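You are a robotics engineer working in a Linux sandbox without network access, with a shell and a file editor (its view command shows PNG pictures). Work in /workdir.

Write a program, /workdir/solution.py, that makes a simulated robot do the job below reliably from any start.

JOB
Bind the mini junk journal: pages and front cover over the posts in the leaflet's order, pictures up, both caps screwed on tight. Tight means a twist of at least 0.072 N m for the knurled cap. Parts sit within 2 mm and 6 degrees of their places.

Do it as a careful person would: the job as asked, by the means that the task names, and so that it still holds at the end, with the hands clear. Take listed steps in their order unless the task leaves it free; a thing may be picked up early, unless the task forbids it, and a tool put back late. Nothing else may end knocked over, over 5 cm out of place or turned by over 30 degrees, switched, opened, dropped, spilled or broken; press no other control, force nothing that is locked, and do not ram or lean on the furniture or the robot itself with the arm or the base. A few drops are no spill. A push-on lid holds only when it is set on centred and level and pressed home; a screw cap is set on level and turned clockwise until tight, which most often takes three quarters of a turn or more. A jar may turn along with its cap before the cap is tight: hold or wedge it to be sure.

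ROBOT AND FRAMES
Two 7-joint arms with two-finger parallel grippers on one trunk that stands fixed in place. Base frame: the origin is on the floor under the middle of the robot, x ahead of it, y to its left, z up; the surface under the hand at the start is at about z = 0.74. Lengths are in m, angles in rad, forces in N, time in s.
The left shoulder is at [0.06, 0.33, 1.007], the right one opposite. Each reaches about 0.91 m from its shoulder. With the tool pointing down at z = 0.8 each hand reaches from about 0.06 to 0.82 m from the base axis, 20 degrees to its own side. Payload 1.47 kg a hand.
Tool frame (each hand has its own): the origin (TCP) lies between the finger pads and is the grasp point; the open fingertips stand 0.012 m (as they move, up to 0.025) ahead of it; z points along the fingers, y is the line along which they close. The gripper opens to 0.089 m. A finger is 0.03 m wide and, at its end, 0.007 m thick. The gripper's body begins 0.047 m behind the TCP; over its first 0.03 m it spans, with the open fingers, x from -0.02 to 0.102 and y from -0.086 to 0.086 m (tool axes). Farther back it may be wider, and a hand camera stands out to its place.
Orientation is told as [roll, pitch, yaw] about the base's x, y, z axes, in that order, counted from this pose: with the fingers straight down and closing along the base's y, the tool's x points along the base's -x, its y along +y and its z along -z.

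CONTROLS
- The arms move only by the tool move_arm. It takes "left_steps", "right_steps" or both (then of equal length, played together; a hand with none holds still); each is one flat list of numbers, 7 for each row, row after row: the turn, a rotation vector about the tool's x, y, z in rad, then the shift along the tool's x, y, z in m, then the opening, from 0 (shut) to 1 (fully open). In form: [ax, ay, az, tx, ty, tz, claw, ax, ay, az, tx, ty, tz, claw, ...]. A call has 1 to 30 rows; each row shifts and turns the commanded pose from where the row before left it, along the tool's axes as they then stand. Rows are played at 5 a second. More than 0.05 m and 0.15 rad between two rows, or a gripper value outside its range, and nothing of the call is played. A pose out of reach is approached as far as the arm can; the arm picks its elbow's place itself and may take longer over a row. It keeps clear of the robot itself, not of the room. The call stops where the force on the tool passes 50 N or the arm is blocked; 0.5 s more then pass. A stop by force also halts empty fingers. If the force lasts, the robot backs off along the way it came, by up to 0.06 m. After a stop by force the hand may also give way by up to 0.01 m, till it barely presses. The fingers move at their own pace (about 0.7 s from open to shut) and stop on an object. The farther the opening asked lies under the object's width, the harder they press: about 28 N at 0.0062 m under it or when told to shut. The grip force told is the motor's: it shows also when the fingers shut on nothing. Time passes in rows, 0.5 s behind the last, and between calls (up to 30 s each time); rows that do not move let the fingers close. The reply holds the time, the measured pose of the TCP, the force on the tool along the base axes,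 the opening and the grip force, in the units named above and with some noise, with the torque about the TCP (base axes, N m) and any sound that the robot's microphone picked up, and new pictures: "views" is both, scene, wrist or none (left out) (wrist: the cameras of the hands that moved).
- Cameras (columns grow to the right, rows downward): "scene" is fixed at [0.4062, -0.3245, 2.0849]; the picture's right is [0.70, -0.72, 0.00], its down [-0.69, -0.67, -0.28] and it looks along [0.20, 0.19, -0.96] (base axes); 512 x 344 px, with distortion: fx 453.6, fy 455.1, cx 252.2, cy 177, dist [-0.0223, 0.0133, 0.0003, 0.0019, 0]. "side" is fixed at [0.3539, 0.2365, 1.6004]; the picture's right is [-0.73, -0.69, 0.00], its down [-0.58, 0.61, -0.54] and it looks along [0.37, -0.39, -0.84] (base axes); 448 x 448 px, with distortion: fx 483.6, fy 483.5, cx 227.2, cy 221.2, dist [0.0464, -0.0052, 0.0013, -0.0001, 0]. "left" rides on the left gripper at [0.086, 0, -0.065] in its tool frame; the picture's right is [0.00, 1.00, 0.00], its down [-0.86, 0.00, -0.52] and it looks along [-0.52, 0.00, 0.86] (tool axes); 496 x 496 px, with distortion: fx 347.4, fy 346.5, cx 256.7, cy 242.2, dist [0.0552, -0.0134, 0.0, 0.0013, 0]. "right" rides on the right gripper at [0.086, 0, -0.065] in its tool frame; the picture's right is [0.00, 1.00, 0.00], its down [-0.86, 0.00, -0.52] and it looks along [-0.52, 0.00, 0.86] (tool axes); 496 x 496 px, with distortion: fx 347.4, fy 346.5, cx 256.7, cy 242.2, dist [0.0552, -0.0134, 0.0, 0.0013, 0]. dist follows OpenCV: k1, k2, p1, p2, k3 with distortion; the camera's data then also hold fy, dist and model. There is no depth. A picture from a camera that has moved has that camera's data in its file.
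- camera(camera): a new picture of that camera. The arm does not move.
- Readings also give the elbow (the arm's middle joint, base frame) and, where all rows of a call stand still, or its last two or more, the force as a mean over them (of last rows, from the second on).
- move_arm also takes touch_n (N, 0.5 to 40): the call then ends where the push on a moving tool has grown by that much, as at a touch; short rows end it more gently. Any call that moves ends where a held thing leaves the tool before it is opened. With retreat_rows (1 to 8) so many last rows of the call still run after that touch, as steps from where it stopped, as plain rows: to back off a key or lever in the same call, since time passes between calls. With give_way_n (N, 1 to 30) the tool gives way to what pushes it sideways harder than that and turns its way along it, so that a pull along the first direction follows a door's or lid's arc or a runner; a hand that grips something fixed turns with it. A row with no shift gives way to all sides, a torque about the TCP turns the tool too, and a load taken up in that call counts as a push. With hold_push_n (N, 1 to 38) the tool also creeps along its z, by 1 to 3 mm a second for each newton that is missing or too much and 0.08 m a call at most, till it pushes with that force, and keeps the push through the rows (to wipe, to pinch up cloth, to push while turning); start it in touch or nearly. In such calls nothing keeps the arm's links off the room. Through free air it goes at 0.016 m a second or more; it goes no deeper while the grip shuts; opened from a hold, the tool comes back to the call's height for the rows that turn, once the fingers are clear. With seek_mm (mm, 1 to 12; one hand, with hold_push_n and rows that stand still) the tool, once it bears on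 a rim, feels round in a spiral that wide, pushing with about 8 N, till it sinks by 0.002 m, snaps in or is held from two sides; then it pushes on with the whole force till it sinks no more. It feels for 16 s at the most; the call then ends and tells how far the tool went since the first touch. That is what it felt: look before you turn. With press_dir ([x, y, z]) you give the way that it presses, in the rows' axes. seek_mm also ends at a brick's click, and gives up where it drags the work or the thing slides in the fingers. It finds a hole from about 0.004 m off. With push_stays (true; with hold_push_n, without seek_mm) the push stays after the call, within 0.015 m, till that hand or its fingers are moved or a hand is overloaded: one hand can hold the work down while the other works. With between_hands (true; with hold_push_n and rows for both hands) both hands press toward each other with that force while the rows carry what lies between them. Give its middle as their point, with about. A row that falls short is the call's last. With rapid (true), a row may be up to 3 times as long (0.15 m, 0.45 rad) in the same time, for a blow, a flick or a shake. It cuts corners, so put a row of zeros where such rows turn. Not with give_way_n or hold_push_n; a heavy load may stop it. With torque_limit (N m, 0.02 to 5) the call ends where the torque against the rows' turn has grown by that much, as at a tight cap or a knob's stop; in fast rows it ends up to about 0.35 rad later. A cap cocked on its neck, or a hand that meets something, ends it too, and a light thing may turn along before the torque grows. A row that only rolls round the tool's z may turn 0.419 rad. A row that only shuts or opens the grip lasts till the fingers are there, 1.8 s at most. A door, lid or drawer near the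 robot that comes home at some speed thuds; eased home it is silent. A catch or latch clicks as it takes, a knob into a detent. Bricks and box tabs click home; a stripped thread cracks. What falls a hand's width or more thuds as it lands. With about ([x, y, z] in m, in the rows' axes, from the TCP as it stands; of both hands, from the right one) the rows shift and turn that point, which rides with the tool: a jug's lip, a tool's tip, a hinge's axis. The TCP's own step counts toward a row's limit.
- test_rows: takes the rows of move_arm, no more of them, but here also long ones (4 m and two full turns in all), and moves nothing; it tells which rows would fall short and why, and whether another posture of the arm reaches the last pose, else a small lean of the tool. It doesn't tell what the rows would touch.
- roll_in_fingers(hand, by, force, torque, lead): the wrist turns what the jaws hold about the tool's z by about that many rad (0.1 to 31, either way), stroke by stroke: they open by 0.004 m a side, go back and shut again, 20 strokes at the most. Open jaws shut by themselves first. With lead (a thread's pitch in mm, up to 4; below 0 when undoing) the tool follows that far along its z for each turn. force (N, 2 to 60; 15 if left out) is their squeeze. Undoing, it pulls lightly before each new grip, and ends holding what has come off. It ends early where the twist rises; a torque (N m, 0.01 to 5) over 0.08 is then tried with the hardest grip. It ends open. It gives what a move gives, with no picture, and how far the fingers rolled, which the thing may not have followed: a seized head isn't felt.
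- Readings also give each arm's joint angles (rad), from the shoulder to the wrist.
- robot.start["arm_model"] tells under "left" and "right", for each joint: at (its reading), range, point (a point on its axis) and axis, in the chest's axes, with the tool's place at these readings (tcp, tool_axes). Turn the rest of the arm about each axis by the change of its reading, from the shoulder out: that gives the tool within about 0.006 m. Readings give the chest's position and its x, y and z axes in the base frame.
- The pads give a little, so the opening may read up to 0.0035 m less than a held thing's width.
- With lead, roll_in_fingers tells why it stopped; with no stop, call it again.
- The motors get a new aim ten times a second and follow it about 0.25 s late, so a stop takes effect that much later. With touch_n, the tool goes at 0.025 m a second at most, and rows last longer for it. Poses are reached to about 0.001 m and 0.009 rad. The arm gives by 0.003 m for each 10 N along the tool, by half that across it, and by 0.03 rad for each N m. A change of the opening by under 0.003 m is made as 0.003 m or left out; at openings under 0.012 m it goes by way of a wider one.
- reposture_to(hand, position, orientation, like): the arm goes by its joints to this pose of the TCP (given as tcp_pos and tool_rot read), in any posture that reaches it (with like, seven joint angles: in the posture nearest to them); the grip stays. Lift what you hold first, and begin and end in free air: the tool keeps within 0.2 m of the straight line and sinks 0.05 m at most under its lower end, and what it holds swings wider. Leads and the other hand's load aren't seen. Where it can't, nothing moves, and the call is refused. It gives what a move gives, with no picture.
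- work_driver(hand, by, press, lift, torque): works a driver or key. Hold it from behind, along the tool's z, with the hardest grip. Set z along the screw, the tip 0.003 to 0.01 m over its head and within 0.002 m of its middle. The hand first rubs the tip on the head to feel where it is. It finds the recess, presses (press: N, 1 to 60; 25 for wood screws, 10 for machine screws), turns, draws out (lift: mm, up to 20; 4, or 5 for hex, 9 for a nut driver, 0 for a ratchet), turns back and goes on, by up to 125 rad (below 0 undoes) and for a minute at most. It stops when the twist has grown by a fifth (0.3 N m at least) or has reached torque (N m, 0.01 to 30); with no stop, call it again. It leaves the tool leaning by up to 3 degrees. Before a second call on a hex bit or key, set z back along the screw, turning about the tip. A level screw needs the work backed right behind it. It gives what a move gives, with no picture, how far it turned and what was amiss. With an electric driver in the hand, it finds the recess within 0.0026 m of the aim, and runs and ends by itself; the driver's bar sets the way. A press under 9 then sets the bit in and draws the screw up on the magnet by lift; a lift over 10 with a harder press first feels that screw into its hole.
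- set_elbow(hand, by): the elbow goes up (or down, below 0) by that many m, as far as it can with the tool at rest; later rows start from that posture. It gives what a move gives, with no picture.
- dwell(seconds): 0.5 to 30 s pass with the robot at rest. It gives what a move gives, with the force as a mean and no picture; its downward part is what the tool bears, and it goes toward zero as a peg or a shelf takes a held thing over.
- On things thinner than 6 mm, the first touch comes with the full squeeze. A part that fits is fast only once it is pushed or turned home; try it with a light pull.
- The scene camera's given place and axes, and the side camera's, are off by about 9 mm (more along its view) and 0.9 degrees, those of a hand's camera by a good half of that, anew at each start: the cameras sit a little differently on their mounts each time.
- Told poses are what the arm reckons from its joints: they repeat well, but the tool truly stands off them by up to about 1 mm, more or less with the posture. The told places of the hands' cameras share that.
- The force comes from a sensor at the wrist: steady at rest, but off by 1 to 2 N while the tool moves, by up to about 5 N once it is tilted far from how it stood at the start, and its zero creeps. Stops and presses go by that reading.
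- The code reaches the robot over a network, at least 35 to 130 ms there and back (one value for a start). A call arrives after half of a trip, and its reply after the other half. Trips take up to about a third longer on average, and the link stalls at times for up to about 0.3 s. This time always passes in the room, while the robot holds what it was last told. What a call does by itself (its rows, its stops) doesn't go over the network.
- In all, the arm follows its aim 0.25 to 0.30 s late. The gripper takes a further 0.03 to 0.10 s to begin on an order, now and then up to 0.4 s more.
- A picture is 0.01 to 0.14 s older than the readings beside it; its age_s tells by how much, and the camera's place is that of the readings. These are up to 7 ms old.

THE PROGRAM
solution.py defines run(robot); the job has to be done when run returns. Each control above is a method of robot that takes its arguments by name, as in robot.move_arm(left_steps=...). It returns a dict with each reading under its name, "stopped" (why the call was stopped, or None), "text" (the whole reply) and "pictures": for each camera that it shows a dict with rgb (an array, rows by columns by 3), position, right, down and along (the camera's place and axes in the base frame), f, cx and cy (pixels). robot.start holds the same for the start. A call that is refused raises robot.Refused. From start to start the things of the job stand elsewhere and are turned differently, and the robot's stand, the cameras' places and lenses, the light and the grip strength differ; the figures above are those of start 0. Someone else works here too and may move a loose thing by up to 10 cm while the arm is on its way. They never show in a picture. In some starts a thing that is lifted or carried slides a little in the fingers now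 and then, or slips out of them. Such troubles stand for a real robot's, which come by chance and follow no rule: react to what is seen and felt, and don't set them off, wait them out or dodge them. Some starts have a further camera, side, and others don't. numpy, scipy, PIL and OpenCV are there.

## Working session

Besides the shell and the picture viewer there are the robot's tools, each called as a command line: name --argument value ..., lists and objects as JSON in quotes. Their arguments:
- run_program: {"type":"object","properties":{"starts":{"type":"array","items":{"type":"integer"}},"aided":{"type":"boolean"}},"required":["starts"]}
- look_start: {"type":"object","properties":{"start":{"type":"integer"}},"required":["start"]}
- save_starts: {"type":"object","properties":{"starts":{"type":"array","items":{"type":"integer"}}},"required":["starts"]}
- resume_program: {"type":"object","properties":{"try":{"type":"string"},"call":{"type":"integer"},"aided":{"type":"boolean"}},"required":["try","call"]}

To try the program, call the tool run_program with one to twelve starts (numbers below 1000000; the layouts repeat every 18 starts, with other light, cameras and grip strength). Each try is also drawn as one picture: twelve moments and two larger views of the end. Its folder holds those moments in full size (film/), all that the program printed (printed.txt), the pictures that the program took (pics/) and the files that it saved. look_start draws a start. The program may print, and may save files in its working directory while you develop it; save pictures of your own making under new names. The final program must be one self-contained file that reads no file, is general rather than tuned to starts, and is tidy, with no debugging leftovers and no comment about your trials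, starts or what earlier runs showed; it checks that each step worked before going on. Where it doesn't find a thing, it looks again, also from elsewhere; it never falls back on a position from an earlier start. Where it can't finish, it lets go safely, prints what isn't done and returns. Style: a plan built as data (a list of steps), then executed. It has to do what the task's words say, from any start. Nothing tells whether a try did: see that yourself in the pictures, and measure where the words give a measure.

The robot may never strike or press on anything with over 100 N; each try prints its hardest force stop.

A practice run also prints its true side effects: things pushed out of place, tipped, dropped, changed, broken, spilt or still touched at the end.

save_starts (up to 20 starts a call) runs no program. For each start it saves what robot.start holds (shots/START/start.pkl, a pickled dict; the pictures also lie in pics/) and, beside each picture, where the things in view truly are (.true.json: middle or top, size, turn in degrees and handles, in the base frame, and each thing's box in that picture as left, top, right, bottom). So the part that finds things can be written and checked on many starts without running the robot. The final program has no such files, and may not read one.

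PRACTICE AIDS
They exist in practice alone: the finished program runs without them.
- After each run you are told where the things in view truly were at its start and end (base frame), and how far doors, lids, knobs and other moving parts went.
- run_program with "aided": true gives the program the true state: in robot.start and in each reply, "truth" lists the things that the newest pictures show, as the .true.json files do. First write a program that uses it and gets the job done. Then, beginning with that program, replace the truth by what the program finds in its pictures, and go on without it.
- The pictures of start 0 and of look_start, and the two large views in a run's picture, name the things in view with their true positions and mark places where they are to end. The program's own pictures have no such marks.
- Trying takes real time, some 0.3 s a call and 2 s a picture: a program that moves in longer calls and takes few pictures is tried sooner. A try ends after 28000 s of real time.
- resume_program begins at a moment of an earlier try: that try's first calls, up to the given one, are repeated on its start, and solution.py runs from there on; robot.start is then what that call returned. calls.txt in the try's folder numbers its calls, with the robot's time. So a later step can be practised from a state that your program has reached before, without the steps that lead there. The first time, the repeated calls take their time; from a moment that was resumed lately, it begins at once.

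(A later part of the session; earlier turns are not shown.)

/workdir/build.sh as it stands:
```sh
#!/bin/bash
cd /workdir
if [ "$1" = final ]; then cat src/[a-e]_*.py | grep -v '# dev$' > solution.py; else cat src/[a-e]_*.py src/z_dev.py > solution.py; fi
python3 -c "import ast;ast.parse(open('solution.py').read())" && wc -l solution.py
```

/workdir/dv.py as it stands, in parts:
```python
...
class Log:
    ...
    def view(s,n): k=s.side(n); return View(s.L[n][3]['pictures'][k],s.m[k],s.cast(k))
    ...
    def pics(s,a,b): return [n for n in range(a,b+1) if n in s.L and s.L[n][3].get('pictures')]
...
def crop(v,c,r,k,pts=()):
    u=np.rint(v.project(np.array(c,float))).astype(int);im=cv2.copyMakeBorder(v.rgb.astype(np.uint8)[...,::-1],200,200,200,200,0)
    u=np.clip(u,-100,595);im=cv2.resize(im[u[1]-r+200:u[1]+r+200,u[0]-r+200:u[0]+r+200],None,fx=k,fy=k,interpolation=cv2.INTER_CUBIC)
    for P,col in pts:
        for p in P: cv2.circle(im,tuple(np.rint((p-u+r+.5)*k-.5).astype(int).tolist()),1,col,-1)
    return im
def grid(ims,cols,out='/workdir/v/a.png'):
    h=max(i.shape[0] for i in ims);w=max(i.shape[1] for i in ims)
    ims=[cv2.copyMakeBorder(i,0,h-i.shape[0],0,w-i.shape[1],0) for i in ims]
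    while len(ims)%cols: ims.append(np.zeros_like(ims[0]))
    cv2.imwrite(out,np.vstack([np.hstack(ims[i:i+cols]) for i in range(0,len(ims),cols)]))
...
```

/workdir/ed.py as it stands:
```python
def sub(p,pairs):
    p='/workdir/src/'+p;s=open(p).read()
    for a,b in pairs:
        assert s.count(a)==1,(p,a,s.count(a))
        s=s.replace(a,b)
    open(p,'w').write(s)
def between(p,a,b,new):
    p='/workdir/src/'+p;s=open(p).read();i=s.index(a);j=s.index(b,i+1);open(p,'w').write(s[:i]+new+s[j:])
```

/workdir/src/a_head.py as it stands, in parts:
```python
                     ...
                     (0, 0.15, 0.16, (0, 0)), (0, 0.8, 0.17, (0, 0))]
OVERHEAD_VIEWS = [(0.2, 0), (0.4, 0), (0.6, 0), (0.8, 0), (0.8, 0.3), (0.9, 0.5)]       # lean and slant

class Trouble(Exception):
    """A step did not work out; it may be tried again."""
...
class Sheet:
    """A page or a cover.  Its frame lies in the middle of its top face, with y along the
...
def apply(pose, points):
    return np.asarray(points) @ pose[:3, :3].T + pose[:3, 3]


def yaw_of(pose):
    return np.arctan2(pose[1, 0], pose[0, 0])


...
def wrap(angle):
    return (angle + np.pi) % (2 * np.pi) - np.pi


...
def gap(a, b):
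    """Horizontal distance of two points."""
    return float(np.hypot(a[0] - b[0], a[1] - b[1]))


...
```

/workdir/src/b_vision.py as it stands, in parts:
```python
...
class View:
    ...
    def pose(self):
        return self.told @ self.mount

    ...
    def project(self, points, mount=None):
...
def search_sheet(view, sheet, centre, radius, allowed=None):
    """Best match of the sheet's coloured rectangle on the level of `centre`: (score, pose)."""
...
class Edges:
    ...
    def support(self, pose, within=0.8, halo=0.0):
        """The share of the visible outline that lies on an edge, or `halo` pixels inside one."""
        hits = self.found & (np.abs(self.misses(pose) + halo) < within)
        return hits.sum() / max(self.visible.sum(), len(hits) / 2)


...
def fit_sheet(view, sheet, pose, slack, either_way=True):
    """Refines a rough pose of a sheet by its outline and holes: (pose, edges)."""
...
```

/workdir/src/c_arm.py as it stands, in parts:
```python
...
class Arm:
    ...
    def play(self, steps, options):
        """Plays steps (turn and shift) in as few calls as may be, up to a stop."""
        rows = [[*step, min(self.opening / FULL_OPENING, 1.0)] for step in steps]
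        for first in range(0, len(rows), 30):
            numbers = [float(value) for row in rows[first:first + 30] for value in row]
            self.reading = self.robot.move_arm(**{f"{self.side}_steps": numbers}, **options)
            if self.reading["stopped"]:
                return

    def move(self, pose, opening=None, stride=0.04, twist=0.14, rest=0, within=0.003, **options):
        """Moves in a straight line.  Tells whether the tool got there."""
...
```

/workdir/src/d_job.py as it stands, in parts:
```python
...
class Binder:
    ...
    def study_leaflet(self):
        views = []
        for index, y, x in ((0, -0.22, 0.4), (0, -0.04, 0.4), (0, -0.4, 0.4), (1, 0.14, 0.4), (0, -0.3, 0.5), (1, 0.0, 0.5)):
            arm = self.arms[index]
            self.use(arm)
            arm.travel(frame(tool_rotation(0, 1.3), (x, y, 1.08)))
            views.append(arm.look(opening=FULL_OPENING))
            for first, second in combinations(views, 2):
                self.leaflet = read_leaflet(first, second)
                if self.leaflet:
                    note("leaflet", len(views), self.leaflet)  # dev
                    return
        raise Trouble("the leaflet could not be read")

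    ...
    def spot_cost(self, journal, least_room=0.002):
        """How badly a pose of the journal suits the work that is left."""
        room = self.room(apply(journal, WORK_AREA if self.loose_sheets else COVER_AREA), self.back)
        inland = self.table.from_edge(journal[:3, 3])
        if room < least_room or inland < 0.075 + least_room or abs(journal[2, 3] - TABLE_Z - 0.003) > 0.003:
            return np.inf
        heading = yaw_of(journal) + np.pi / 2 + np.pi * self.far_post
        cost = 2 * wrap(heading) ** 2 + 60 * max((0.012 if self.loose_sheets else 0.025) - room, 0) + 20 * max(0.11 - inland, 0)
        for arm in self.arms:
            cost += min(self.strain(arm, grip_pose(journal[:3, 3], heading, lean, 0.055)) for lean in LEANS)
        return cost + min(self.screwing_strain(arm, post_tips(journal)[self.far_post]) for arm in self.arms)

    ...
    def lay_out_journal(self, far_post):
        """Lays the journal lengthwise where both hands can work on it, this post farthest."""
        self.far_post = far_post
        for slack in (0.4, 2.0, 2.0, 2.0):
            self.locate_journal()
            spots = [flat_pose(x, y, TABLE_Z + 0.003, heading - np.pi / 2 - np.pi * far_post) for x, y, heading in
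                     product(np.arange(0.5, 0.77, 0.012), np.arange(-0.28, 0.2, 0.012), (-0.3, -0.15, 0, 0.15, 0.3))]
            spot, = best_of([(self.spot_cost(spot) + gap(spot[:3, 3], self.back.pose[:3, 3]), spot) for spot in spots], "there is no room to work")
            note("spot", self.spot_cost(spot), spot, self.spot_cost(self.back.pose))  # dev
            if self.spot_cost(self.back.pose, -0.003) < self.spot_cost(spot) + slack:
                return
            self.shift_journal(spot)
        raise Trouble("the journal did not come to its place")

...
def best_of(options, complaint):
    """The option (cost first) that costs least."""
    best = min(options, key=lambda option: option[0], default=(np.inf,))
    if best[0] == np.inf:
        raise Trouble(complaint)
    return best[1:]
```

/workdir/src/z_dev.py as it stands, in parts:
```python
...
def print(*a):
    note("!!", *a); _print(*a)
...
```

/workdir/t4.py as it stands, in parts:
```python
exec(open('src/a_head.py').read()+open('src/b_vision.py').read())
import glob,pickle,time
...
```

resume_program --try "037_start300" --call 426 --aided true

```text
start 300: the program ran to its end; ended at 1111 s after 145 calls; force stops 0; side effects: journal front is still touched; picture: runs/040_start300/film.png
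truly, at the start (base frame, m): back cover middle [0.653, -0.075, 0.752], turned 81.0 degrees; blue journal page middle [0.623, -0.368, 0.759], turned -66.0 degrees; yellow journal page middle [0.685, 0.042, 0.759], turned -64.0 degrees; green journal page middle [0.661, -0.455, 0.759], turned -66.0 degrees; pink journal page middle [0.6, 0.213, 0.759], turned -64.0 degrees; purple journal page middle [0.585, -0.281, 0.759], turned -66.0 degrees; front cover middle [0.646, 0.129, 0.759], turned -64.0 degrees; knurled cap middle [0.747, -0.074, 0.747], turned -123.0 degrees; knurled cap middle [0.758, -0.231, 0.747], turned -56.0 degrees; drying board middle [0.646, 0.129, 0.749], turned -64.0 degrees; drying board middle [0.626, -0.366, 0.749], turned -66.0 degrees
truly, at the end (base frame, m): back cover middle [0.683, -0.094, 0.752], turned 78.0 degrees; blue journal page middle [0.687, -0.095, 0.744], turned 78.0 degrees; yellow journal page middle [0.686, -0.095, 0.746], turned 78.0 degrees; green journal page middle [0.686, -0.095, 0.748], turned 78.0 degrees; pink journal page middle [0.686, -0.095, 0.75], turned 78.0 degrees; purple journal page middle [0.686, -0.095, 0.752], turned 78.0 degrees; front cover middle [0.683, -0.094, 0.754], turned 78.0 degrees; knurled cap middle [0.649, -0.106, 0.762], turned 63.0 degrees; knurled cap middle [0.708, -0.119, 0.762], turned -43.0 degrees; drying board middle [0.646, 0.129, 0.749], turned -64.0 degrees; drying board middle [0.626, -0.366, 0.749], turned -66.0 degrees; leaflet middle [0.976, -0.016, 0.873], turned -107.0 degrees
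start 14.0 81.0 0.762
0.05 fing  1S cap  1 (sum   1) f81 m-0.04 | fing  1S cap  0 (sum   1) f81 m-0.04 | fing  1S cap  1 (sum   2) f81 m-0.03 | fing  0S cap  0 (sum   2) f81 m-0.04
0.06 fing  1S cap  1 (sum   3) f81 m-0.03 | fing  1S cap  1 (sum   4) f81 m-0.04 | fing  2S cap  2 (sum   6) f81 m-0.04 | fing  1S cap  1 (sum   7) f81 m-0.04
0.07 fing  1S cap  0 (sum   7) f81 m-0.03 | fing  0S cap  0 (sum   7) f81 m-0.03 | fing  1S cap  0 (sum   7) f81 m-0.03 | fing  0S cap  0 (sum   7) f81 m-0.03
0.08 fing 10S cap  6 (sum  13) f80 m-0.04 | fing  1S cap -1 (sum  12) f80 m-0.03 | fing  1S cap -1 (sum  11) f80 m-0.04 | fing  0S cap  0 (sum  11) f80 m-0.04
0.09 fing  2S cap  2 (sum  13) f80 m-0.05 | fing  3S cap  0 (sum  13) f80 m-0.04 | fing  2S cap  0 (sum  13) f80 m-0.01 | fing  1S cap  0 (sum  13) f80 m-0.04
0.1 fing  1S cap -1 (sum  12) f80 m-0.04 | fing  1S cap  0 (sum  12) f80 m-0.04 | fing  4S cap  2 (sum  14) f80 m-0.02 | fing  4S cap  1 (sum  15) f80 m-0.03
0.11 fing 14S cap  1 (sum  16) f80 m0.00 | fing 24  cap  5 (sum  21) f80 m0.05 | fing 24  cap  3 (sum  24) f80 m0.06 | fing 24  cap  3 (sum  27) f80 m0.04
0.12 fing 24  cap  2 (sum  29) f79 m0.03 | fing 24  cap  3 (sum  32) f79 m0.06 | fing 24  cap  3 (sum  35) f79 m0.06 | fing 24  cap  3 (sum  38) f79 m0.04
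0.14 fing 24  cap  4 (sum  42) f79 m0.06 | fing 24  cap  4 (sum  46) f78 m0.06 | fing 24  cap  4 (sum  50) f78 m0.07 | fing 24  cap  4 (sum  54) f78 m0.07
```

```bash
cd /workdir && python3 - <<'E'
from ed import sub
sub('d_job.py',[
("""        for index, y, x in ((0, -0.22, 0.4), (0, -0.04, 0.4), (0, -0.4, 0.4), (1, 0.14, 0.4), (0, -0.3, 0.5), (1, 0.0, 0.5)):
""","""        for index, x, y in READING_PLACES:
"""),
("""        cost = 2 * wrap(heading) ** 2 + 60 * max((0.012 if self.loose_sheets else 0.025) - room, 0) + 20 * max(0.11 - inland, 0)
""","""        wanted_room = 0.012 if self.loose_sheets else 0.025
        cost = 2 * wrap(heading) ** 2 + 60 * max(wanted_room - room, 0) + 20 * max(0.11 - inland, 0)
"""),
("""            spot, = best_of([(self.spot_cost(spot) + gap(spot[:3, 3], self.back.pose[:3, 3]), spot) for spot in spots], "there is no room to work")
""","""            options = [(self.spot_cost(spot) + gap(spot[:3, 3], self.back.pose[:3, 3]), spot) for spot in spots]
            spot, = best_of(options, "there is no room to work")
"""),
])
sub('a_head.py',[
("""OVERHEAD_VIEWS = [""","""# the arm, and its x and y, for a look at the leaflet
READING_PLACES = [(0, 0.4, -0.22), (0, 0.4, -0.04), (0, 0.4, -0.4), (1, 0.4, 0.14), (0, 0.5, -0.3), (1, 0.5, 0.0)]
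OVERHEAD_VIEWS = ["""),
])
E
./build.sh final; awk 'length > 120 {print FNR": "length}' solution.py; sed -n 350,416p solution.py | head -0; sed -n '/^def search_caps/,/^def joined/p' solution.py
```

```text
1675 solution.py
def search_caps(view, centre, radius):
    """Places on the level of `centre` where a brass thing of a cap's size is seen."""
    step = 0.001
    grid = plane_grid(centre, radius + 0.02, step)
    clear = view.sample(view.clear, grid)
    brass = view.sample(view.likeness("brass"), grid) * clear > 0.5
    brass = cv2.morphologyEx(brass.astype(np.uint8), cv2.MORPH_CLOSE, np.ones((3, 3)))
    brass = cv2.morphologyEx(brass, cv2.MORPH_OPEN, np.ones((3, 3)))
    count, labels, stats, _ = cv2.connectedComponentsWithStats(brass)
    found = []
    for label in range(1, count):
        if 70 < stats[label, cv2.CC_STAT_AREA] < 420:
            cells = np.argwhere(labels == label)
            short, long = sorted(cv2.minAreaRect(cells.astype(np.float32))[1])
            place = grid[labels == label].mean(axis=0)
            if short > 8 and long < 30 and gap(place, centre) < radius:
                found.append(place)
    return sorted(found, key=lambda place: gap(place, centre))


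# ---------------------------------------------------------------- fitting shapes to edges

def sheet_edges(sheet, eye):
    """Points of the outline as seen from `eye` (the sheet's frame), with outward normals."""
    points, normals = [], []
    for nx, ny, count in ((1, 0, 26), (-1, 0, 26), (0, 1, 16), (0, -1, 16)):
        normal = np.array([nx, ny, 0.0])
        middle = normal * (sheet.width / 2, sheet.length / 2, 0)
        if (eye - middle) @ normal > 0:
            middle[2] = -sheet.thickness
        along = np.array([ny * sheet.width, nx * sheet.length, 0])
        points.append(middle + np.linspace(-0.46, 0.46, count)[:, None] * along)
        normals.append(np.tile(normal, (count, 1)))
    normals = np.vstack(normals)
    return np.vstack(points), np.cross(UP, normals), normals


def hole_edges():
    normals = np.vstack([ring(14)] * 2)
    points = np.repeat(np.c_[HOLES, [0, 0]], 14, axis=0) + HOLE_RADIUS * normals
    return points, np.cross(UP, normals), -normals


def round_edges(profile, base, eye, with_foot=True):
    """The silhouette of an upright turned part, as points, tangents and outward normals."""
    rims = np.vstack([base + radius * ring(48) + UP * height for radius, height in profile])
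    look = (base - eye) / np.linalg.norm(base - eye)
    across = np.linalg.svd(look[None])[2][1:]
    rays = rims - eye
    seen = (rays @ across.T) / (rays @ look)[:, None]
    hull = cv2.convexHull((seen * 1e3).astype(np.float32), returnPoints=False).ravel()
    points, tangents = [], []
    for i, j in zip(hull, np.roll(hull, -1)):
        if with_foot or max(i, j) >= 48:
            side = rims[j] - rims[i]
            count = max(1, round(np.linalg.norm(side) / 0.0008))
            points += [rims[i] + side * (k + 0.5) / count for k in range(count)]
            tangents += [side / np.linalg.norm(side)] * count
    points, tangents = np.array(points), np.array(tangents)
    normals = np.cross(tangents, look)
    normals *= np.sign(np.sum(normals * (points - points.mean(axis=0)), axis=1))[:, None]
    return points, tangents, normals


def joined(*edge_sets):
```

```bash
cd /workdir && python3 - <<'E'
from ed import sub
sub('c_arm.py',[
("""            self.reading = self.robot.move_arm(**{f"{self.side}_steps": numbers}, **options)
""","""            try:
                self.reading = self.robot.move_arm(**{f"{self.side}_steps": numbers}, **options)
            except self.robot.Refused as refusal:
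                raise Trouble(f"a move was refused ({refusal})") from refusal
"""),
])
E
./build.sh
```

```text
1744 solution.py
```

run_program --starts '[1012,1013,1014,1015,1016,1017,1018,1019,1020,1021,1022,1023]'

```text
start 1012: the program ran to its end; ended at 888 s after 445 calls; force stops 0; side effects: none; picture: runs/041_start1012/film.png
truly, at the start (base frame, m): back cover middle [0.728, -0.26, 0.752], turned -100.0 degrees; blue journal page middle [0.673, -0.46, 0.759], turned -86.0 degrees; yellow journal page middle [0.695, -0.156, 0.759], turned -67.0 degrees; green journal page middle [0.679, -0.555, 0.759], turned -86.0 degrees; pink journal page middle [0.621, 0.019, 0.759], turned -67.0 degrees; purple journal page middle [0.667, -0.365, 0.759], turned -86.0 degrees; front cover middle [0.662, -0.067, 0.759], turned -67.0 degrees; knurled cap middle [0.776, -0.058, 0.747], turned 171.0 degrees; knurled cap middle [0.794, -0.362, 0.747], turned 159.0 degrees; drying board middle [0.677, -0.459, 0.749], turned -86.0 degrees; drying board middle [0.662, -0.067, 0.749], turned -67.0 degrees
truly, at the end (base frame, m): back cover middle [0.595, -0.219, 0.752], turned 89.0 degrees; blue journal page middle [0.599, -0.219, 0.744], turned 90.0 degrees; yellow journal page middle [0.598, -0.219, 0.746], turned 90.0 degrees; green journal page middle [0.599, -0.219, 0.748], turned 90.0 degrees; pink journal page middle [0.598, -0.219, 0.75], turned 90.0 degrees; purple journal page middle [0.599, -0.219, 0.752], turned 90.0 degrees; front cover middle [0.595, -0.219, 0.754], turned 90.0 degrees; knurled cap middle [0.625, -0.239, 0.762], turned 172.0 degrees; knurled cap middle [0.565, -0.238, 0.762], turned 20.0 degrees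; drying board middle [0.677, -0.459, 0.749], turned -86.0 degrees
The journal is bound.

start 1013: the program ran to its end; ended at 991 s after 499 calls; force stops 0; side effects: none; picture: runs/041_start1013/film.png
truly, at the start (base frame, m): back cover middle [0.742, -0.214, 0.752], turned -132.0 degrees; blue journal page middle [0.706, -0.476, 0.759], turned -74.0 degrees; yellow journal page middle [0.595, -0.22, 0.759], turned -91.0 degrees; green journal page middle [0.733, -0.567, 0.759], turned -74.0 degrees; pink journal page middle [0.597, -0.03, 0.759], turned -91.0 degrees; purple journal page middle [0.679, -0.385, 0.759], turned -74.0 degrees; front cover middle [0.6, -0.125, 0.759], turned -91.0 degrees; knurled cap middle [0.844, -0.136, 0.747], turned -8.0 degrees; knurled cap middle [0.808, -0.305, 0.747], turned 125.0 degrees; drying board middle [0.6, -0.125, 0.749], turned -91.0 degrees; drying board middle [0.709, -0.475, 0.749], turned -74.0 degrees
truly, at the end (base frame, m): back cover middle [0.656, 0.08, 0.752], turned 89.0 degrees; blue journal page middle [0.66, 0.08, 0.744], turned 90.0 degrees; yellow journal page middle [0.66, 0.08, 0.746], turned 90.0 degrees; green journal page middle [0.66, 0.08, 0.748], turned 90.0 degrees; pink journal page middle [0.66, 0.08, 0.75], turned 90.0 degrees; purple journal page middle [0.66, 0.08, 0.752], turned 90.0 degrees; front cover middle [0.656, 0.08, 0.754], turned 89.0 degrees; knurled cap middle [0.626, 0.061, 0.762], turned -155.0 degrees; knurled cap middle [0.686, 0.061, 0.762], turned 171.0 degrees; drying board middle [0.709, -0.475, 0.749], turned -74.0 degrees; drying board middle [0.6, -0.125, 0.749], turned -91.0 degrees
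put the purple page over the posts: the purple page does not go over the posts
The journal is bound.

start 1014: the program ran to its end; ended at 960 s after 506 calls; force stops 0; side effects: none; picture: runs/041_start1014/film.png
truly, at the start (base frame, m): back cover middle [0.636, -0.07, 0.752], turned -22.0 degrees; blue journal page middle [0.644, -0.306, 0.759], turned -88.0 degrees; yellow journal page middle [0.662, 0.056, 0.759], turned -103.0 degrees; green journal page middle [0.647, -0.401, 0.759], turned -88.0 degrees; pink journal page middle [0.704, 0.242, 0.759], turned -103.0 degrees; purple journal page middle [0.641, -0.212, 0.759], turned -88.0 degrees; front cover middle [0.687, 0.148, 0.759], turned -103.0 degrees; knurled cap middle [0.823, 0.017, 0.747], turned 92.0 degrees; knurled cap middle [0.848, -0.138, 0.747], turned -156.0 degrees; drying board middle [0.687, 0.148, 0.749], turned -103.0 degrees; drying board middle [0.648, -0.306, 0.749], turned -88.0 degrees
truly, at the end (base frame, m): back cover middle [0.643, -0.077, 0.752], turned 89.0 degrees; blue journal page middle [0.647, -0.077, 0.744], turned 89.0 degrees; yellow journal page middle [0.647, -0.077, 0.746], turned 88.0 degrees; green journal page middle [0.647, -0.077, 0.748], turned 89.0 degrees; pink journal page middle [0.647, -0.077, 0.75], turned 89.0 degrees; purple journal page middle [0.647, -0.077, 0.752], turned 89.0 degrees; front cover middle [0.643, -0.077, 0.754], turned 89.0 degrees; knurled cap middle [0.613, -0.095, 0.762], turned -73.0 degrees; knurled cap middle [0.673, -0.097, 0.762], turned -138.0 degrees; drying board middle [0.648, -0.306, 0.749], turned -88.0 degrees
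put the purple page over the posts: the purple page does not go over the posts
The journal is bound.

start 1015: the program ran to its end; ended at 896 s after 443 calls; force stops 0; side effects: none; picture: runs/041_start1015/film.png
truly, at the start (base frame, m): back cover middle [0.712, -0.059, 0.752], turned 135.0 degrees; blue journal page middle [0.64, -0.285, 0.759], turned -66.0 degrees; yellow journal page middle [0.706, 0.054, 0.759], turned -84.0 degrees; green journal page middle [0.678, -0.372, 0.759], turned -66.0 degrees; pink journal page middle [0.686, 0.243, 0.759], turned -84.0 degrees; purple journal page middle [0.602, -0.198, 0.759], turned -66.0 degrees; front cover middle [0.7, 0.149, 0.759], turned -84.0 degrees; knurled cap middle [0.822, 0.08, 0.747], turned -145.0 degrees; knurled cap middle [0.809, -0.153, 0.747], turned 44.0 degrees; drying board middle [0.643, -0.283, 0.749], turned -66.0 degrees; drying board middle [0.7, 0.149, 0.749], turned -84.0 degrees
truly, at the end (base frame, m): back cover middle [0.667, -0.087, 0.752], turned 80.0 degrees; blue journal page middle [0.671, -0.087, 0.744], turned 79.0 degrees; yellow journal page middle [0.67, -0.087, 0.746], turned 80.0 degrees; green journal page middle [0.67, -0.087, 0.748], turned 80.0 degrees; pink journal page middle [0.671, -0.087, 0.75], turned 80.0 degrees; purple journal page middle [0.67, -0.087, 0.752], turned 80.0 degrees; front cover middle [0.667, -0.087, 0.754], turned 80.0 degrees; knurled cap middle [0.693, -0.111, 0.762], turned -138.0 degrees; knurled cap middle [0.634, -0.1, 0.762], turned -113.0 degrees; drying board middle [0.643, -0.283, 0.749], turned -66.0 degrees
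The journal is bound.

start 1016: the program ran to its end; ended at 896 s after 453 calls; force stops 0; side effects: none; picture: runs/041_start1016/film.png
truly, at the start (base frame, m): back cover middle [0.737, -0.204, 0.752], turned -175.0 degrees; blue journal page middle [0.618, -0.437, 0.759], turned -56.0 degrees; yellow journal page middle [0.67, -0.087, 0.759], turned -79.0 degrees; green journal page middle [0.671, -0.515, 0.759], turned -56.0 degrees; pink journal page middle [0.633, 0.099, 0.759], turned -79.0 degrees; purple journal page middle [0.564, -0.358, 0.759], turned -56.0 degrees; front cover middle [0.655, 0.007, 0.759], turned -79.0 degrees; knurled cap middle [0.76, -0.115, 0.747], turned 171.0 degrees; knurled cap middle [0.779, -0.383, 0.747], turned 141.0 degrees; drying board middle [0.655, 0.007, 0.749], turned -79.0 degrees
truly, at the end (base frame, m): back cover middle [0.593, -0.183, 0.752], turned 89.0 degrees; blue journal page middle [0.597, -0.183, 0.744], turned 89.0 degrees; yellow journal page middle [0.597, -0.183, 0.746], turned 89.0 degrees; green journal page middle [0.597, -0.183, 0.748], turned 89.0 degrees; pink journal page middle [0.597, -0.183, 0.75], turned 90.0 degrees; purple journal page middle [0.597, -0.183, 0.752], turned 90.0 degrees; front cover middle [0.593, -0.183, 0.754], turned 90.0 degrees; knurled cap middle [0.563, -0.201, 0.762], turned 3.0 degrees; knurled cap middle [0.623, -0.202, 0.762], turned 173.0 degrees; drying board middle [0.621, -0.434, 0.749], turned -56.0 degrees
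The journal is bound.

start 1017: the program ran to its end; ended at 876 s after 456 calls; force stops 0; side effects: none; picture: runs/041_start1017/film.png
truly, at the start (base frame, m): back cover middle [0.714, -0.121, 0.752], turned -117.0 degrees; blue journal page middle [0.651, -0.366, 0.759], turned -122.0 degrees; yellow journal page middle [0.615, 0.009, 0.759], turned -90.0 degrees; green journal page middle [0.6, -0.446, 0.759], turned -122.0 degrees; pink journal page middle [0.615, 0.199, 0.759], turned -90.0 degrees; purple journal page middle [0.702, -0.285, 0.759], turned -122.0 degrees; front cover middle [0.619, 0.104, 0.759], turned -90.0 degrees; knurled cap middle [0.804, -0.079, 0.747], turned -173.0 degrees; knurled cap middle [0.793, -0.225, 0.747], turned -58.0 degrees; drying board middle [0.619, 0.104, 0.749], turned -90.0 degrees; drying board middle [0.654, -0.368, 0.749], turned -122.0 degrees
truly, at the end (base frame, m): back cover middle [0.67, -0.089, 0.752], turned 89.0 degrees; blue journal page middle [0.674, -0.089, 0.744], turned 89.0 degrees; yellow journal page middle [0.673, -0.089, 0.746], turned 90.0 degrees; green journal page middle [0.674, -0.089, 0.748], turned 90.0 degrees; pink journal page middle [0.673, -0.089, 0.75], turned 89.0 degrees; purple journal page middle [0.674, -0.089, 0.752], turned 89.0 degrees; front cover middle [0.67, -0.089, 0.754], turned 89.0 degrees; knurled cap middle [0.64, -0.107, 0.762], turned 25.0 degrees; knurled cap middle [0.7, -0.108, 0.762], turned -37.0 degrees; drying board middle [0.654, -0.368, 0.749], turned -122.0 degrees
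The journal is bound.

start 1018: the program ran to its end; ended at 913 s after 448 calls; force stops 0; side effects: none; picture: runs/041_start1018/film.png
truly, at the start (base frame, m): back cover middle [0.751, -0.153, 0.752], turned -88.0 degrees; blue journal page middle [0.655, -0.427, 0.759], turned -107.0 degrees; yellow journal page middle [0.591, 0.034, 0.759], turned -118.0 degrees; green journal page middle [0.627, -0.518, 0.759], turned -107.0 degrees; pink journal page middle [0.681, 0.201, 0.759], turned -118.0 degrees; purple journal page middle [0.683, -0.336, 0.759], turned -107.0 degrees; front cover middle [0.639, 0.116, 0.759], turned -118.0 degrees; knurled cap middle [0.742, -0.083, 0.747], turned 159.0 degrees; knurled cap middle [0.782, -0.297, 0.747], turned -50.0 degrees; drying board middle [0.639, 0.116, 0.749], turned -118.0 degrees
truly, at the end (base frame, m): back cover middle [0.68, -0.09, 0.752], turned 79.0 degrees; blue journal page middle [0.683, -0.09, 0.744], turned 79.0 degrees; yellow journal page middle [0.684, -0.09, 0.746], turned 79.0 degrees; green journal page middle [0.684, -0.091, 0.748], turned 79.0 degrees; pink journal page middle [0.683, -0.09, 0.75], turned 79.0 degrees; purple journal page middle [0.684, -0.09, 0.752], turned 79.0 degrees; front cover middle [0.68, -0.09, 0.754], turned 79.0 degrees; knurled cap middle [0.647, -0.103, 0.762], turned -7.0 degrees; knurled cap middle [0.706, -0.114, 0.762], turned -25.0 degrees; drying board middle [0.659, -0.428, 0.749], turned -107.0 degrees
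The journal is bound.

start 1019: the program ran to its end; ended at 562 s after 305 calls; force stops 0; side effects: none; picture: runs/041_start1019/film.png
truly, at the start (base frame, m): back cover middle [0.723, -0.074, 0.752], turned -132.0 degrees; blue journal page middle [0.649, -0.286, 0.759], turned -72.0 degrees; yellow journal page middle [0.661, 0.077, 0.759], turned -87.0 degrees; green journal page middle [0.678, -0.376, 0.759], turned -72.0 degrees; pink journal page middle [0.652, 0.267, 0.759], turned -87.0 degrees; purple journal page middle [0.621, -0.195, 0.759], turned -72.0 degrees; front cover middle [0.66, 0.172, 0.759], turned -87.0 degrees; knurled cap middle [0.765, 0.075, 0.747], turned 157.0 degrees; knurled cap middle [0.762, -0.224, 0.747], turned 157.0 degrees; drying board middle [0.653, -0.284, 0.749], turned -72.0 degrees; drying board middle [0.66, 0.172, 0.749], turned -87.0 degrees
truly, at the end (base frame, m): back cover middle [0.723, -0.074, 0.752], turned -132.0 degrees; blue journal page middle [0.649, -0.286, 0.759], turned -72.0 degrees; yellow journal page middle [0.661, 0.077, 0.759], turned -87.0 degrees; green journal page middle [0.678, -0.376, 0.759], turned -72.0 degrees; pink journal page middle [0.652, 0.267, 0.759], turned -87.0 degrees; purple journal page middle [0.621, -0.195, 0.759], turned -72.0 degrees; front cover middle [0.66, 0.172, 0.759], turned -87.0 degrees; knurled cap middle [0.765, 0.075, 0.747], turned 157.0 degrees; knurled cap middle [0.762, -0.224, 0.747], turned 157.0 degrees; drying board middle [0.653, -0.284, 0.749], turned -72.0 degrees; drying board middle [0.66, 0.172, 0.749], turned -87.0 degrees; leaflet middle [0.988, -0.185, 0.873], turned -106.0 degrees
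calibrate the right camera: the views of the page do not agree
calibrate the right camera: the views of the page do not agree
calibrate the right camera: the views of the page do not agree
calibrate the right camera: the views of the page do not agree
calibrate the right camera: the views of the page do not agree
calibrate the right camera: the views of the page do not agree
calibrate the right camera: the views of the page do not agree
calibrate the right camera: the views of the page do not agree
calibrate the right camera: the views of the page do not agree
calibrate the right camera: the views of the page do not agree
calibrate the right camera: the views of the page do not agree
calibrate the right camera: the views of the page do not agree
calibrate the right camera: the views of the page do not agree
calibrate the right camera: the views of the page do not agree
calibrate the right camera: the views of the page do not agree
calibrate the right camera: the views of the page do not agree
Not done: the journal is not bound; could not calibrate the right camera.

start 1020: the program ran to its end; ended at 2701 s after 1192 calls; force stops 0; side effects: none; picture: runs/041_start1020/film.png
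truly, at the start (base frame, m): back cover middle [0.653, -0.075, 0.752], turned 81.0 degrees; blue journal page middle [0.623, -0.368, 0.759], turned -66.0 degrees; yellow journal page middle [0.685, 0.042, 0.759], turned -64.0 degrees; green journal page middle [0.661, -0.455, 0.759], turned -66.0 degrees; pink journal page middle [0.6, 0.213, 0.759], turned -64.0 degrees; purple journal page middle [0.585, -0.281, 0.759], turned -66.0 degrees; front cover middle [0.646, 0.129, 0.759], turned -64.0 degrees; knurled cap middle [0.747, -0.074, 0.747], turned -123.0 degrees; knurled cap middle [0.758, -0.231, 0.747], turned -56.0 degrees; drying board middle [0.646, 0.129, 0.749], turned -64.0 degrees; drying board middle [0.626, -0.366, 0.749], turned -66.0 degrees
truly, at the end (base frame, m): back cover middle [0.661, -0.084, 0.752], turned 81.0 degrees; blue journal page middle [0.664, -0.084, 0.744], turned 81.0 degrees; yellow journal page middle [0.664, -0.084, 0.746], turned 81.0 degrees; green journal page middle [0.664, -0.084, 0.748], turned 81.0 degrees; pink journal page middle [0.664, -0.084, 0.75], turned 81.0 degrees; purple journal page middle [0.665, -0.085, 0.752], turned 81.0 degrees; front cover middle [0.661, -0.084, 0.754], turned 81.0 degrees; knurled cap middle [0.628, -0.098, 0.762], turned 66.0 degrees; knurled cap middle [0.687, -0.107, 0.762], turned -62.0 degrees; drying board middle [0.626, -0.366, 0.749], turned -66.0 degrees
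lay the back cover within reach of both hands: stopped in row 5 (right hand): the held thing left the tool; the commanded pose is now the measured one
lay the back cover within reach of both hands: stopped in row 3 (right hand): the held thing left the tool; the commanded pose is now the measured one
lay the back cover within reach of both hands: stopped in row 5 (right hand): the held thing left the tool; the commanded pose is now the measured one
put the purple page over the posts: the purple page does not go over the posts
screw the second cap tight: the cap does not get tight
screw the second cap tight: the cap does not get tight
The journal is bound.

start 1021: the program ran to its end; ended at 951 s after 494 calls; force stops 0; side effects: none; picture: runs/041_start1021/film.png
truly, at the start (base frame, m): back cover middle [0.749, -0.214, 0.752], turned 25.0 degrees; blue journal page middle [0.601, -0.393, 0.759], turned -92.0 degrees; yellow journal page middle [0.604, -0.038, 0.759], turned -113.0 degrees; green journal page middle [0.599, -0.488, 0.759], turned -92.0 degrees; pink journal page middle [0.68, 0.136, 0.759], turned -113.0 degrees; purple journal page middle [0.604, -0.298, 0.759], turned -92.0 degrees; front cover middle [0.645, 0.047, 0.759], turned -113.0 degrees; knurled cap middle [0.659, -0.184, 0.747], turned -177.0 degrees; knurled cap middle [0.73, -0.394, 0.747], turned -164.0 degrees; drying board middle [0.605, -0.393, 0.749], turned -92.0 degrees; drying board middle [0.645, 0.047, 0.749], turned -113.0 degrees
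truly, at the end (base frame, m): back cover middle [0.621, -0.148, 0.752], turned 89.0 degrees; blue journal page middle [0.625, -0.149, 0.744], turned 90.0 degrees; yellow journal page middle [0.624, -0.148, 0.746], turned 90.0 degrees; green journal page middle [0.625, -0.149, 0.748], turned 89.0 degrees; pink journal page middle [0.625, -0.149, 0.75], turned 89.0 degrees; purple journal page middle [0.624, -0.148, 0.752], turned 90.0 degrees; front cover middle [0.62, -0.148, 0.754], turned 90.0 degrees; knurled cap middle [0.591, -0.167, 0.762], turned 14.0 degrees; knurled cap middle [0.651, -0.168, 0.762], turned -128.0 degrees; drying board middle [0.605, -0.393, 0.749], turned -92.0 degrees
lay the back cover within reach of both hands: stopped in row 5 (right hand): the held thing left the tool; the commanded pose is now the measured one
screw the first cap tight: the left arm fell short of a pose
The journal is bound.

start 1022: the program ran to its end; ended at 894 s after 448 calls; force stops 0; side effects: none; picture: runs/041_start1022/film.png
truly, at the start (base frame, m): back cover middle [0.721, -0.06, 0.752], turned -97.0 degrees; blue journal page middle [0.617, -0.255, 0.759], turned -63.0 degrees; yellow journal page middle [0.551, 0.079, 0.759], turned -105.0 degrees; green journal page middle [0.66, -0.34, 0.759], turned -63.0 degrees; pink journal page middle [0.599, 0.263, 0.759], turned -105.0 degrees; purple journal page middle [0.575, -0.17, 0.759], turned -63.0 degrees; front cover middle [0.578, 0.17, 0.759], turned -105.0 degrees; knurled cap middle [0.761, 0.066, 0.747], turned -160.0 degrees; knurled cap middle [0.765, -0.254, 0.747], turned 9.0 degrees; drying board middle [0.578, 0.17, 0.749], turned -105.0 degrees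; drying board middle [0.621, -0.253, 0.749], turned -63.0 degrees
truly, at the end (base frame, m): back cover middle [0.668, -0.064, 0.752], turned 89.0 degrees; blue journal page middle [0.672, -0.064, 0.744], turned 89.0 degrees; yellow journal page middle [0.671, -0.064, 0.746], turned 89.0 degrees; green journal page middle [0.671, -0.064, 0.748], turned 89.0 degrees; pink journal page middle [0.671, -0.064, 0.75], turned 89.0 degrees; purple journal page middle [0.671, -0.064, 0.752], turned 90.0 degrees; front cover middle [0.667, -0.064, 0.754], turned 90.0 degrees; knurled cap middle [0.637, -0.083, 0.762], turned 23.0 degrees; knurled cap middle [0.697, -0.084, 0.762], turned 36.0 degrees; drying board middle [0.621, -0.253, 0.749], turned -63.0 degrees; drying board middle [0.578, 0.17, 0.749], turned -105.0 degrees
The journal is bound.

start 1023: the program ran to its end; ended at 876 s after 448 calls; force stops 0; side effects: none; picture: runs/041_start1023/film.png
truly, at the start (base frame, m): back cover middle [0.705, -0.191, 0.752], turned -113.0 degrees; blue journal page middle [0.639, -0.393, 0.759], turned -72.0 degrees; yellow journal page middle [0.666, -0.048, 0.759], turned -88.0 degrees; green journal page middle [0.667, -0.483, 0.759], turned -72.0 degrees; pink journal page middle [0.659, 0.142, 0.759], turned -88.0 degrees; purple journal page middle [0.61, -0.302, 0.759], turned -72.0 degrees; front cover middle [0.666, 0.047, 0.759], turned -88.0 degrees; knurled cap middle [0.787, -0.02, 0.747], turned -158.0 degrees; knurled cap middle [0.817, -0.247, 0.747], turned -115.0 degrees; drying board middle [0.666, 0.047, 0.749], turned -88.0 degrees; drying board middle [0.642, -0.392, 0.749], turned -72.0 degrees
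truly, at the end (base frame, m): back cover middle [0.606, -0.185, 0.752], turned 89.0 degrees; blue journal page middle [0.61, -0.185, 0.744], turned 89.0 degrees; yellow journal page middle [0.61, -0.185, 0.746], turned 89.0 degrees; green journal page middle [0.61, -0.185, 0.748], turned 89.0 degrees; pink journal page middle [0.61, -0.185, 0.75], turned 89.0 degrees; purple journal page middle [0.61, -0.185, 0.752], turned 89.0 degrees; front cover middle [0.606, -0.185, 0.754], turned 89.0 degrees; knurled cap middle [0.576, -0.203, 0.762], turned 41.0 degrees; knurled cap middle [0.636, -0.204, 0.762], turned -97.0 degrees; drying board middle [0.642, -0.392, 0.749], turned -72.0 degrees
The journal is bound.
```

```bash
cd /workdir && grep " cal " runs/041_start1019/notes.txt | head -3 | cut -c1-220; echo; for d in runs/041_start10{12,13,14,15,16,17,18,20,21,22,23} runs/037*; do grep " cal " $d/notes.txt | sed 's/.*\] \[/[/' | tr '\n' ' '; echo; done | cut -c1-130; cat dv.py
```

```text
19 38s cal right purple page [-0.280 -14.4 16.6] [-6.1 0.517 -0.162] [0.473 0.312 0.393 0.402 0.393 0.446 0.420 0.536]
38 74s cal right purple page [-0.194 -14.7 16.7] [-6.4 0.574 -0.402] [0.562 0.375 0.402 0.446 0.375 0.438 0.402 0.500]
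57 110s cal right purple page [-0.0541 -11.3 16.1] [-5.0 0.503 -0.118] [0.455 0.366 0.375 0.420 0.348 0.446 0.473 0.527]

[0.973 0.964 0.991 0.955 0.973 0.964 0.920 0.973] [0.991 0.946 0.973 0.982 0.973 0.821 0.964 0.929] 
[1.0 0.982 0.973 0.973 0.973 0.964 0.938 1.0] [0.973 0.955 0.964 0.982 0.973 0.884 0.777 0.714] 
[1.0 0.973 0.964 0.955 0.955 0.964 0.920 0.732] [0.991 0.955 0.973 0.982 0.973 0.955 0.955 0.857] 
[0.991 0.964 0.991 0.973 0.938 0.938 0.929 0.982] [1.0 0.973 0.982 0.973 0.955 0.946 0.964 0.821] 
[0.964 0.964 0.973 0.955 0.991 0.982 0.812 0.848] [0.991 0.955 0.982 0.982 0.973 0.795 0.786 0.929] 
[0.991 0.973 0.955 0.964 0.893 0.964 0.946 0.857] [1.0 0.946 0.964 0.964 0.973 0.964 0.973 0.902] 
[0.991 0.964 0.955 0.964 0.955 0.964 0.929 0.973] [0.982 0.964 0.973 0.955 0.973 0.955 0.830 0.696] 
[0.982 0.964 0.973 0.946 0.946 0.938 0.973 0.964] [0.982 0.955 0.964 0.964 0.929 0.955 0.955 0.696] 
[0.982 0.982 0.982 0.938 0.973 0.955 0.929 0.946] [0.991 0.955 0.973 0.982 0.973 0.955 0.946 0.982] 
[0.982 0.973 0.973 0.955 0.929 0.946 0.902 0.964] [1.0 0.982 0.991 0.938 0.982 0.982 0.946 0.902] 
[1.0 0.955 0.955 0.964 0.955 0.955 0.911 0.982] [0.991 0.955 0.973 0.973 0.964 0.964 0.955 0.804] 
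[0.991 0.982 0.946 0.973 0.955 0.973 0.911 0.946] [0.982 0.955 0.973 0.964 0.982 0.795 0.750 0.562] 
[0.982 0.991 0.991 0.964 0.964 0.973 0.902 0.991] [0.991 0.973 0.973 0.973 0.973 0.955 0.973 0.821] 
[0.982 0.938 0.973 0.946 0.991 0.964 0.893 0.991] [1.0 0.964 0.973 0.973 0.982 0.964 0.973 0.661] 
[0.991 0.955 0.982 0.955 0.920 0.973 0.893 0.982] [1.0 0.955 0.973 0.964 0.946 0.893 0.929 0.679] 
[0.991 0.955 0.964 0.955 0.938 0.946 0.920 0.946] [0.973 0.946 0.973 0.964 0.955 0.938 0.982 0.598] 
[0.991 0.955 0.964 0.955 0.964 0.955 0.955 0.955] [1.0 0.955 0.982 0.946 0.973 0.955 0.973 0.946] 
[0.982 0.955 0.929 0.946 0.929 0.946 0.938 0.946] [0.982 0.955 0.973 0.955 0.946 0.848 0.946 0.562] 
[0.946 0.946 0.938 0.955 0.938 0.946 0.884 0.973] [0.991 0.946 0.982 0.964 0.982 0.929 0.946 0.866] 
[0.991 0.964 0.955 0.964 0.946 0.982 0.973 0.955] [0.982 0.946 0.973 0.955 0.982 0.884 0.982 0.821] 
[1.0 0.964 0.991 0.964 0.955 0.964 0.902 0.946] [0.982 0.973 0.982 0.982 0.982 0.777 0.946 0.411] 
[0.973 0.982 0.955 0.955 0.955 0.964 0.902 0.973] [0.982 0.955 1.0 0.973 0.955 0.982 0.973 0.393] 
[0.982 0.955 0.964 0.973 0.982 0.955 0.982 0.982] [1.0 0.955 0.982 0.973 0.982 0.893 0.982 0.634] 
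import glob,pickle,time,re,sys
exec(''.join(open(f).read() for f in sorted(glob.glob('/workdir/src/[a-e]_*.py'))))
def note(*a): pass
np.set_printoptions(precision=2,suppress=True,linewidth=160)
class Log:
    def __init__(s,run):
        d=pickle.load(open(f'/workdir/runs/{run}/log.pkl','rb'));s.m=d['mounts'];s.L={e[0]:e for e in d['log']};s.start=d['start']
        s.notes=[l.split(' ',2) for l in open(f'/workdir/runs/{run}/notes.txt').read().split('\n') if re.match(r'\d+ \d+s ',l)]
    def side(s,n): return next(iter(s.L[n][3]['pictures']))
    def view(s,n): k=s.side(n); return View(s.L[n][3]['pictures'][k],s.m[k],s.cast(k))
    def cast(s,k): return colour_cast(next(e[3]['pictures'][k] for e in s.L.values() if k in (e[3].get('pictures') or {})))
    def tool(s,n,k=None):
        k=k or s.side(n);r=s.L[n][3];return frame(Rotation.from_euler('xyz',r[k+'_tool_rot']).as_matrix()@TOOL_DOWN,r[k+'_tcp_pos'])
    def find(s,key): return [(int(n),t) for n,_,t in s.notes if t.startswith(key)]
    def pics(s,a,b): return [n for n in range(a,b+1) if n in s.L and s.L[n][3].get('pictures')]
def pose_in(t):
    x,y,z,a=map(float,re.findall(r'<(.*?)>',t)[-1].split());return flat_pose(x,y,z,np.radians(a))
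def crop(v,c,r,k,pts=()):
    u=np.rint(v.project(np.array(c,float))).astype(int);im=cv2.copyMakeBorder(v.rgb.astype(np.uint8)[...,::-1],200,200,200,200,0)
    u=np.clip(u,-100,595);im=cv2.resize(im[u[1]-r+200:u[1]+r+200,u[0]-r+200:u[0]+r+200],None,fx=k,fy=k,interpolation=cv2.INTER_CUBIC)
    for P,col in pts:
        for p in P: cv2.circle(im,tuple(np.rint((p-u+r+.5)*k-.5).astype(int).tolist()),1,col,-1)
    return im
def grid(ims,cols,out='/workdir/v/a.png'):
    h=max(i.shape[0] for i in ims);w=max(i.shape[1] for i in ims)
    ims=[cv2.copyMakeBorder(i,0,h-i.shape[0],0,w-i.shape[1],0) for i in ims]
    while len(ims)%cols: ims.append(np.zeros_like(ims[0]))
    cv2.imwrite(out,np.vstack([np.hstack(ims[i:i+cols]) for i in range(0,len(ims),cols)]))
def leaflet_of(L):
    P=L.pics(L.find('== read')[0][0]+1,L.find('leaflet')[0][0]);V=[L.view(n) for n in P]
    for a,b in combinations(V,2):
        f=read_leaflet(a,b)
        if f:return f
def survey_views(L): return [L.view(n) for n in L.pics(L.find('== find')[0][0]+1,L.find('survey')[0][0])]
```

```bash
cd /workdir && grep -n "take\|!!\|shift" runs/041_start1020/notes.txt | cut -c1-150 | head -40; grep "stroke 0.0820\|stroke 0.110\|tight after\|!!" runs/041_start1020/notes.txt | cut -c1-90 | sed -n '5,24p;$p'; tail -12 runs/041_start1020/notes.txt | cut -c1-120
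```

```text
19:54 112s shift right 1.8 -1.2 0.0000
20:60 124s take journal 0.0048 20.1 [0.577 0.149 -0.0451] [0.200 0.100 0.0000]
22:63 128s !! lay the back cover within reach of both hands: stopped in row 5 (right hand): the held thing left the tool; the commanded pose is now th
34:73 152s shift right 2.0 -0.785 0.0000
35:79 162s take journal 0.0048 20.8 [0.0225 0.359 -0.345] [0.100 0.100 0.300]
37:82 165s !! lay the back cover within reach of both hands: stopped in row 3 (right hand): the held thing left the tool; the commanded pose is now th
49:92 190s shift right 2.0 -0.785 0.0000
50:98 201s take journal 0.0048 19.9 [-0.0730 0.237 -0.144] [0.500 0.0000 0.300]
52:102 207s !! lay the back cover within reach of both hands: stopped in row 5 (right hand): the held thing left the tool; the commanded pose is now t
64:112 231s shift right 1.3 -0.393 0.0000
65:118 241s take journal 0.0048 20.5 [0.0673 0.0662 -0.244] [0.500 0.100 0.200]
71:141 274s take blue page 0.0543 21.3 [-0.249 -0.190 -0.0493] [0.500 0.0000 0.300]
80:161 305s take yellow page 0.0549 20.6 [-0.104 0.179 -0.120] [0.500 0.0000 0.300]
89:181 334s take green page 0.0543 20.8 [0.527 0.373 0.290] [0.400 0.200 0.400]
98:202 369s take pink page 0.0543 21.0 [0.0681 -0.249 -0.118] [0.0000 -0.300 0.700]
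107:223 403s take purple page 0.0543 21.2 [-0.153 0.204 -0.309] [0.200 -0.200 0.400]
126:254 443s !! put the purple page over the posts: the purple page does not go over the posts
134:275 482s take purple page 0.0543 21.2 [-0.290 0.201 0.306] [0.600 -0.200 0.400]
143:294 510s take front cover 0.0560 20.5 [0.286 -0.0312 -0.277] [0.500 -0.200 0.300]
166:338 580s take cap 0.0129 21.8 [0.183 0.320 -0.342] [0.500 -0.200 0.400]
202:447 840s shift right 1.9 -1.2 0.0000
203:452 851s take journal 0.0129 22.1 [-0.106 0.0260 -0.0082] [0.600 -0.200 0.700]
214:485 912s take cap 0.0129 22.2 [-0.139 0.142 -0.242] [0.700 -0.200 0.700]
296:746 1587s !! screw the second cap tight: the cap does not get tight
421:1148 2617s !! screw the second cap tight: the cap does not get tight
438:1192 2701s !! The journal is bound.
413 762s stroke 0.110 0.803 False 0.0200 [1.4 -0.500 0.400] 21.6 [0.0294 0.109 0.0000]
417 776s stroke 0.110 0.800 False 0.0400 [1.4 -0.400 0.500] 21.9 [-0.0853 -0.146 0.0000]
421 785s stroke 0.0820 0.294 False 0.0400 [1.8 -0.200 0.500] 21.8 [0.0824 0.127 -0.0000]
429 804s stroke 0.110 0.801 False 0.0500 [1.5 -0.400 0.400] 21.9 [-0.104 -0.0057 -0.0000]
433 819s stroke 0.110 0.798 False 0.0500 [-0.800 -2.3 0.800] 21.6 [-0.0022 -0.153 -0.0000]
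437 824s stroke 0.0820 0.0190 True -0.0200 [2.1 0.100 0.400] 22.0 [0.0739 0.149 0.0000]
439 827s tight after 27.8
560 1098s stroke 0.110 0.806 False 0.0300 [-0.100 -2.1 0.900] 21.9 [-0.0749 -0.138 0.0000]
564 1113s stroke 0.110 0.802 False 0.0200 [1.6 -2.6 0.800] 22.1 [0.0375 -0.169 -0.0000]
568 1122s stroke 0.0820 0.299 False 0.0400 [1.5 -0.600 0.700] 21.9 [0.0188 0.315 -0.0000]
576 1139s stroke 0.110 0.801 False 0.0400 [2.1 -2.8 1.2] 21.8 [0.180 -0.0587 0.0000]
580 1155s stroke 0.110 0.796 False 0.0300 [3.5 -1.8 1.0] 21.7 [0.0898 -0.154 0.0000]
584 1164s stroke 0.0820 0.291 False 0.0400 [1.4 -0.400 0.900] 22.1 [-0.105 0.173 -0.0000]
592 1183s stroke 0.110 0.792 False 0.0500 [3.0 -1.9 0.800] 21.7 [0.199 -0.0693 -0.0000]
596 1196s stroke 0.110 0.802 False 0.0600 [3.1 -1.7 0.700] 21.7 [-0.0006 -0.0346 -0.0000]
600 1205s stroke 0.0820 0.299 False 0.0500 [3.5 -0.500 0.700] 21.8 [0.0747 0.183 0.0000]
608 1224s stroke 0.110 0.799 False 0.0600 [3.3 -2.7 1.2] 22.0 [0.269 -0.292 0.0000]
612 1237s stroke 0.110 0.803 False 0.0500 [3.8 -1.1 0.800] 22.2 [0.134 -0.0209 0.0000]
616 1248s stroke 0.0820 0.294 False 0.0700 [1.8 -0.200 0.800] 21.7 [-0.0078 0.0395 -0.0000
624 1266s stroke 0.110 0.800 False 0.0700 [3.9 -2.8 0.700] 22.0 [0.373 -0.0651 -0.0000]
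1192 2701s !! The journal is bound.
1168 2649s stroke 0.0500 0.0160 True -0.0100 [1.3 0.100 1.6] 21.4 [-0.0231 0.284 -0.0000]
1172 2663s stroke 0.110 0.796 False 0.0600 [-2.0 0.0000 1.7] 21.8 [-0.112 -0.108 -0.0000]
1176 2678s stroke 0.110 0.802 False 0.0500 [-0.800 -0.900 1.7] 21.7 [0.119 -0.129 -0.0000]
1180 2684s STOP stopped in row 3 (right hand): the torque grew by the amount asked; the commanded pose is now the measur
1180 2684s stroke 0.0820 0.0380 True -0.0200 [2.1 0.0000 1.5] 22.1 [0.110 0.0605 0.0000]
1182 2686s tight after 97.0
1187 2694s == see that cover and caps are in place
1190 2698s locate front cover 0.846 0.732 0.0000 <0.6611 -0.0854 0.7560 80.6>
1190 2698s cap [0.653 0.653] <0.6277 -0.0994 0.7624 80.6>
1190 2698s cap [0.694 0.694] <0.6876 -0.1088 0.7624 80.6>
1190 2698s == draw the hands clear
1192 2701s !! The journal is bound.
```

```bash
cd /workdir && cat > t23.py <<'E'
from dv import *
L=Log('041_start1019'); P=L.pics(1,19); print(P)
page=Sheet('purple page','purple',0.0544,0.094,0.002)
ims=[]
for n in P[1:]:
    v=L.view(n); s,pose=search_sheet(v,page,np.array([0.621,-0.195,0.76]),0.03)
    pose,e=fit_sheet(v,page,pose,LYING); print(n,'%.2f %.2f'%(s,e.support(pose)),pose[:3,3]*1e3,np.degrees(yaw_of(pose)))
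    ims.append(crop(v,pose[:3,3],130,1.2,[(v.project(apply(pose,e.points)),(0,255,0))]))
grid(ims,4)
E
python3 t23.py
```

```text
[3, 5, 7, 9, 11, 13, 15, 17, 19]
5 0.80 0.95 [ 629.88 -190.73  772.9 ] -72.52675803142924
7 0.73 0.41 [ 608.87 -197.9   774.32] -72.43138319412745
9 0.73 0.44 [ 610.39 -197.54  773.9 ] -72.96425210382205
11 0.73 0.46 [ 610.   -197.47  774.93] -72.32482319709335
13 0.73 0.46 [ 607.45 -194.5   773.19] -72.68357284565582
15 0.73 0.47 [ 610.48 -201.28  773.16] -72.44976266725428
17 0.72 0.46 [ 611.14 -197.04  771.96] -72.4289154371685
19 0.74 0.50 [ 604.06 -198.92  774.37] -72.45286152036303
```

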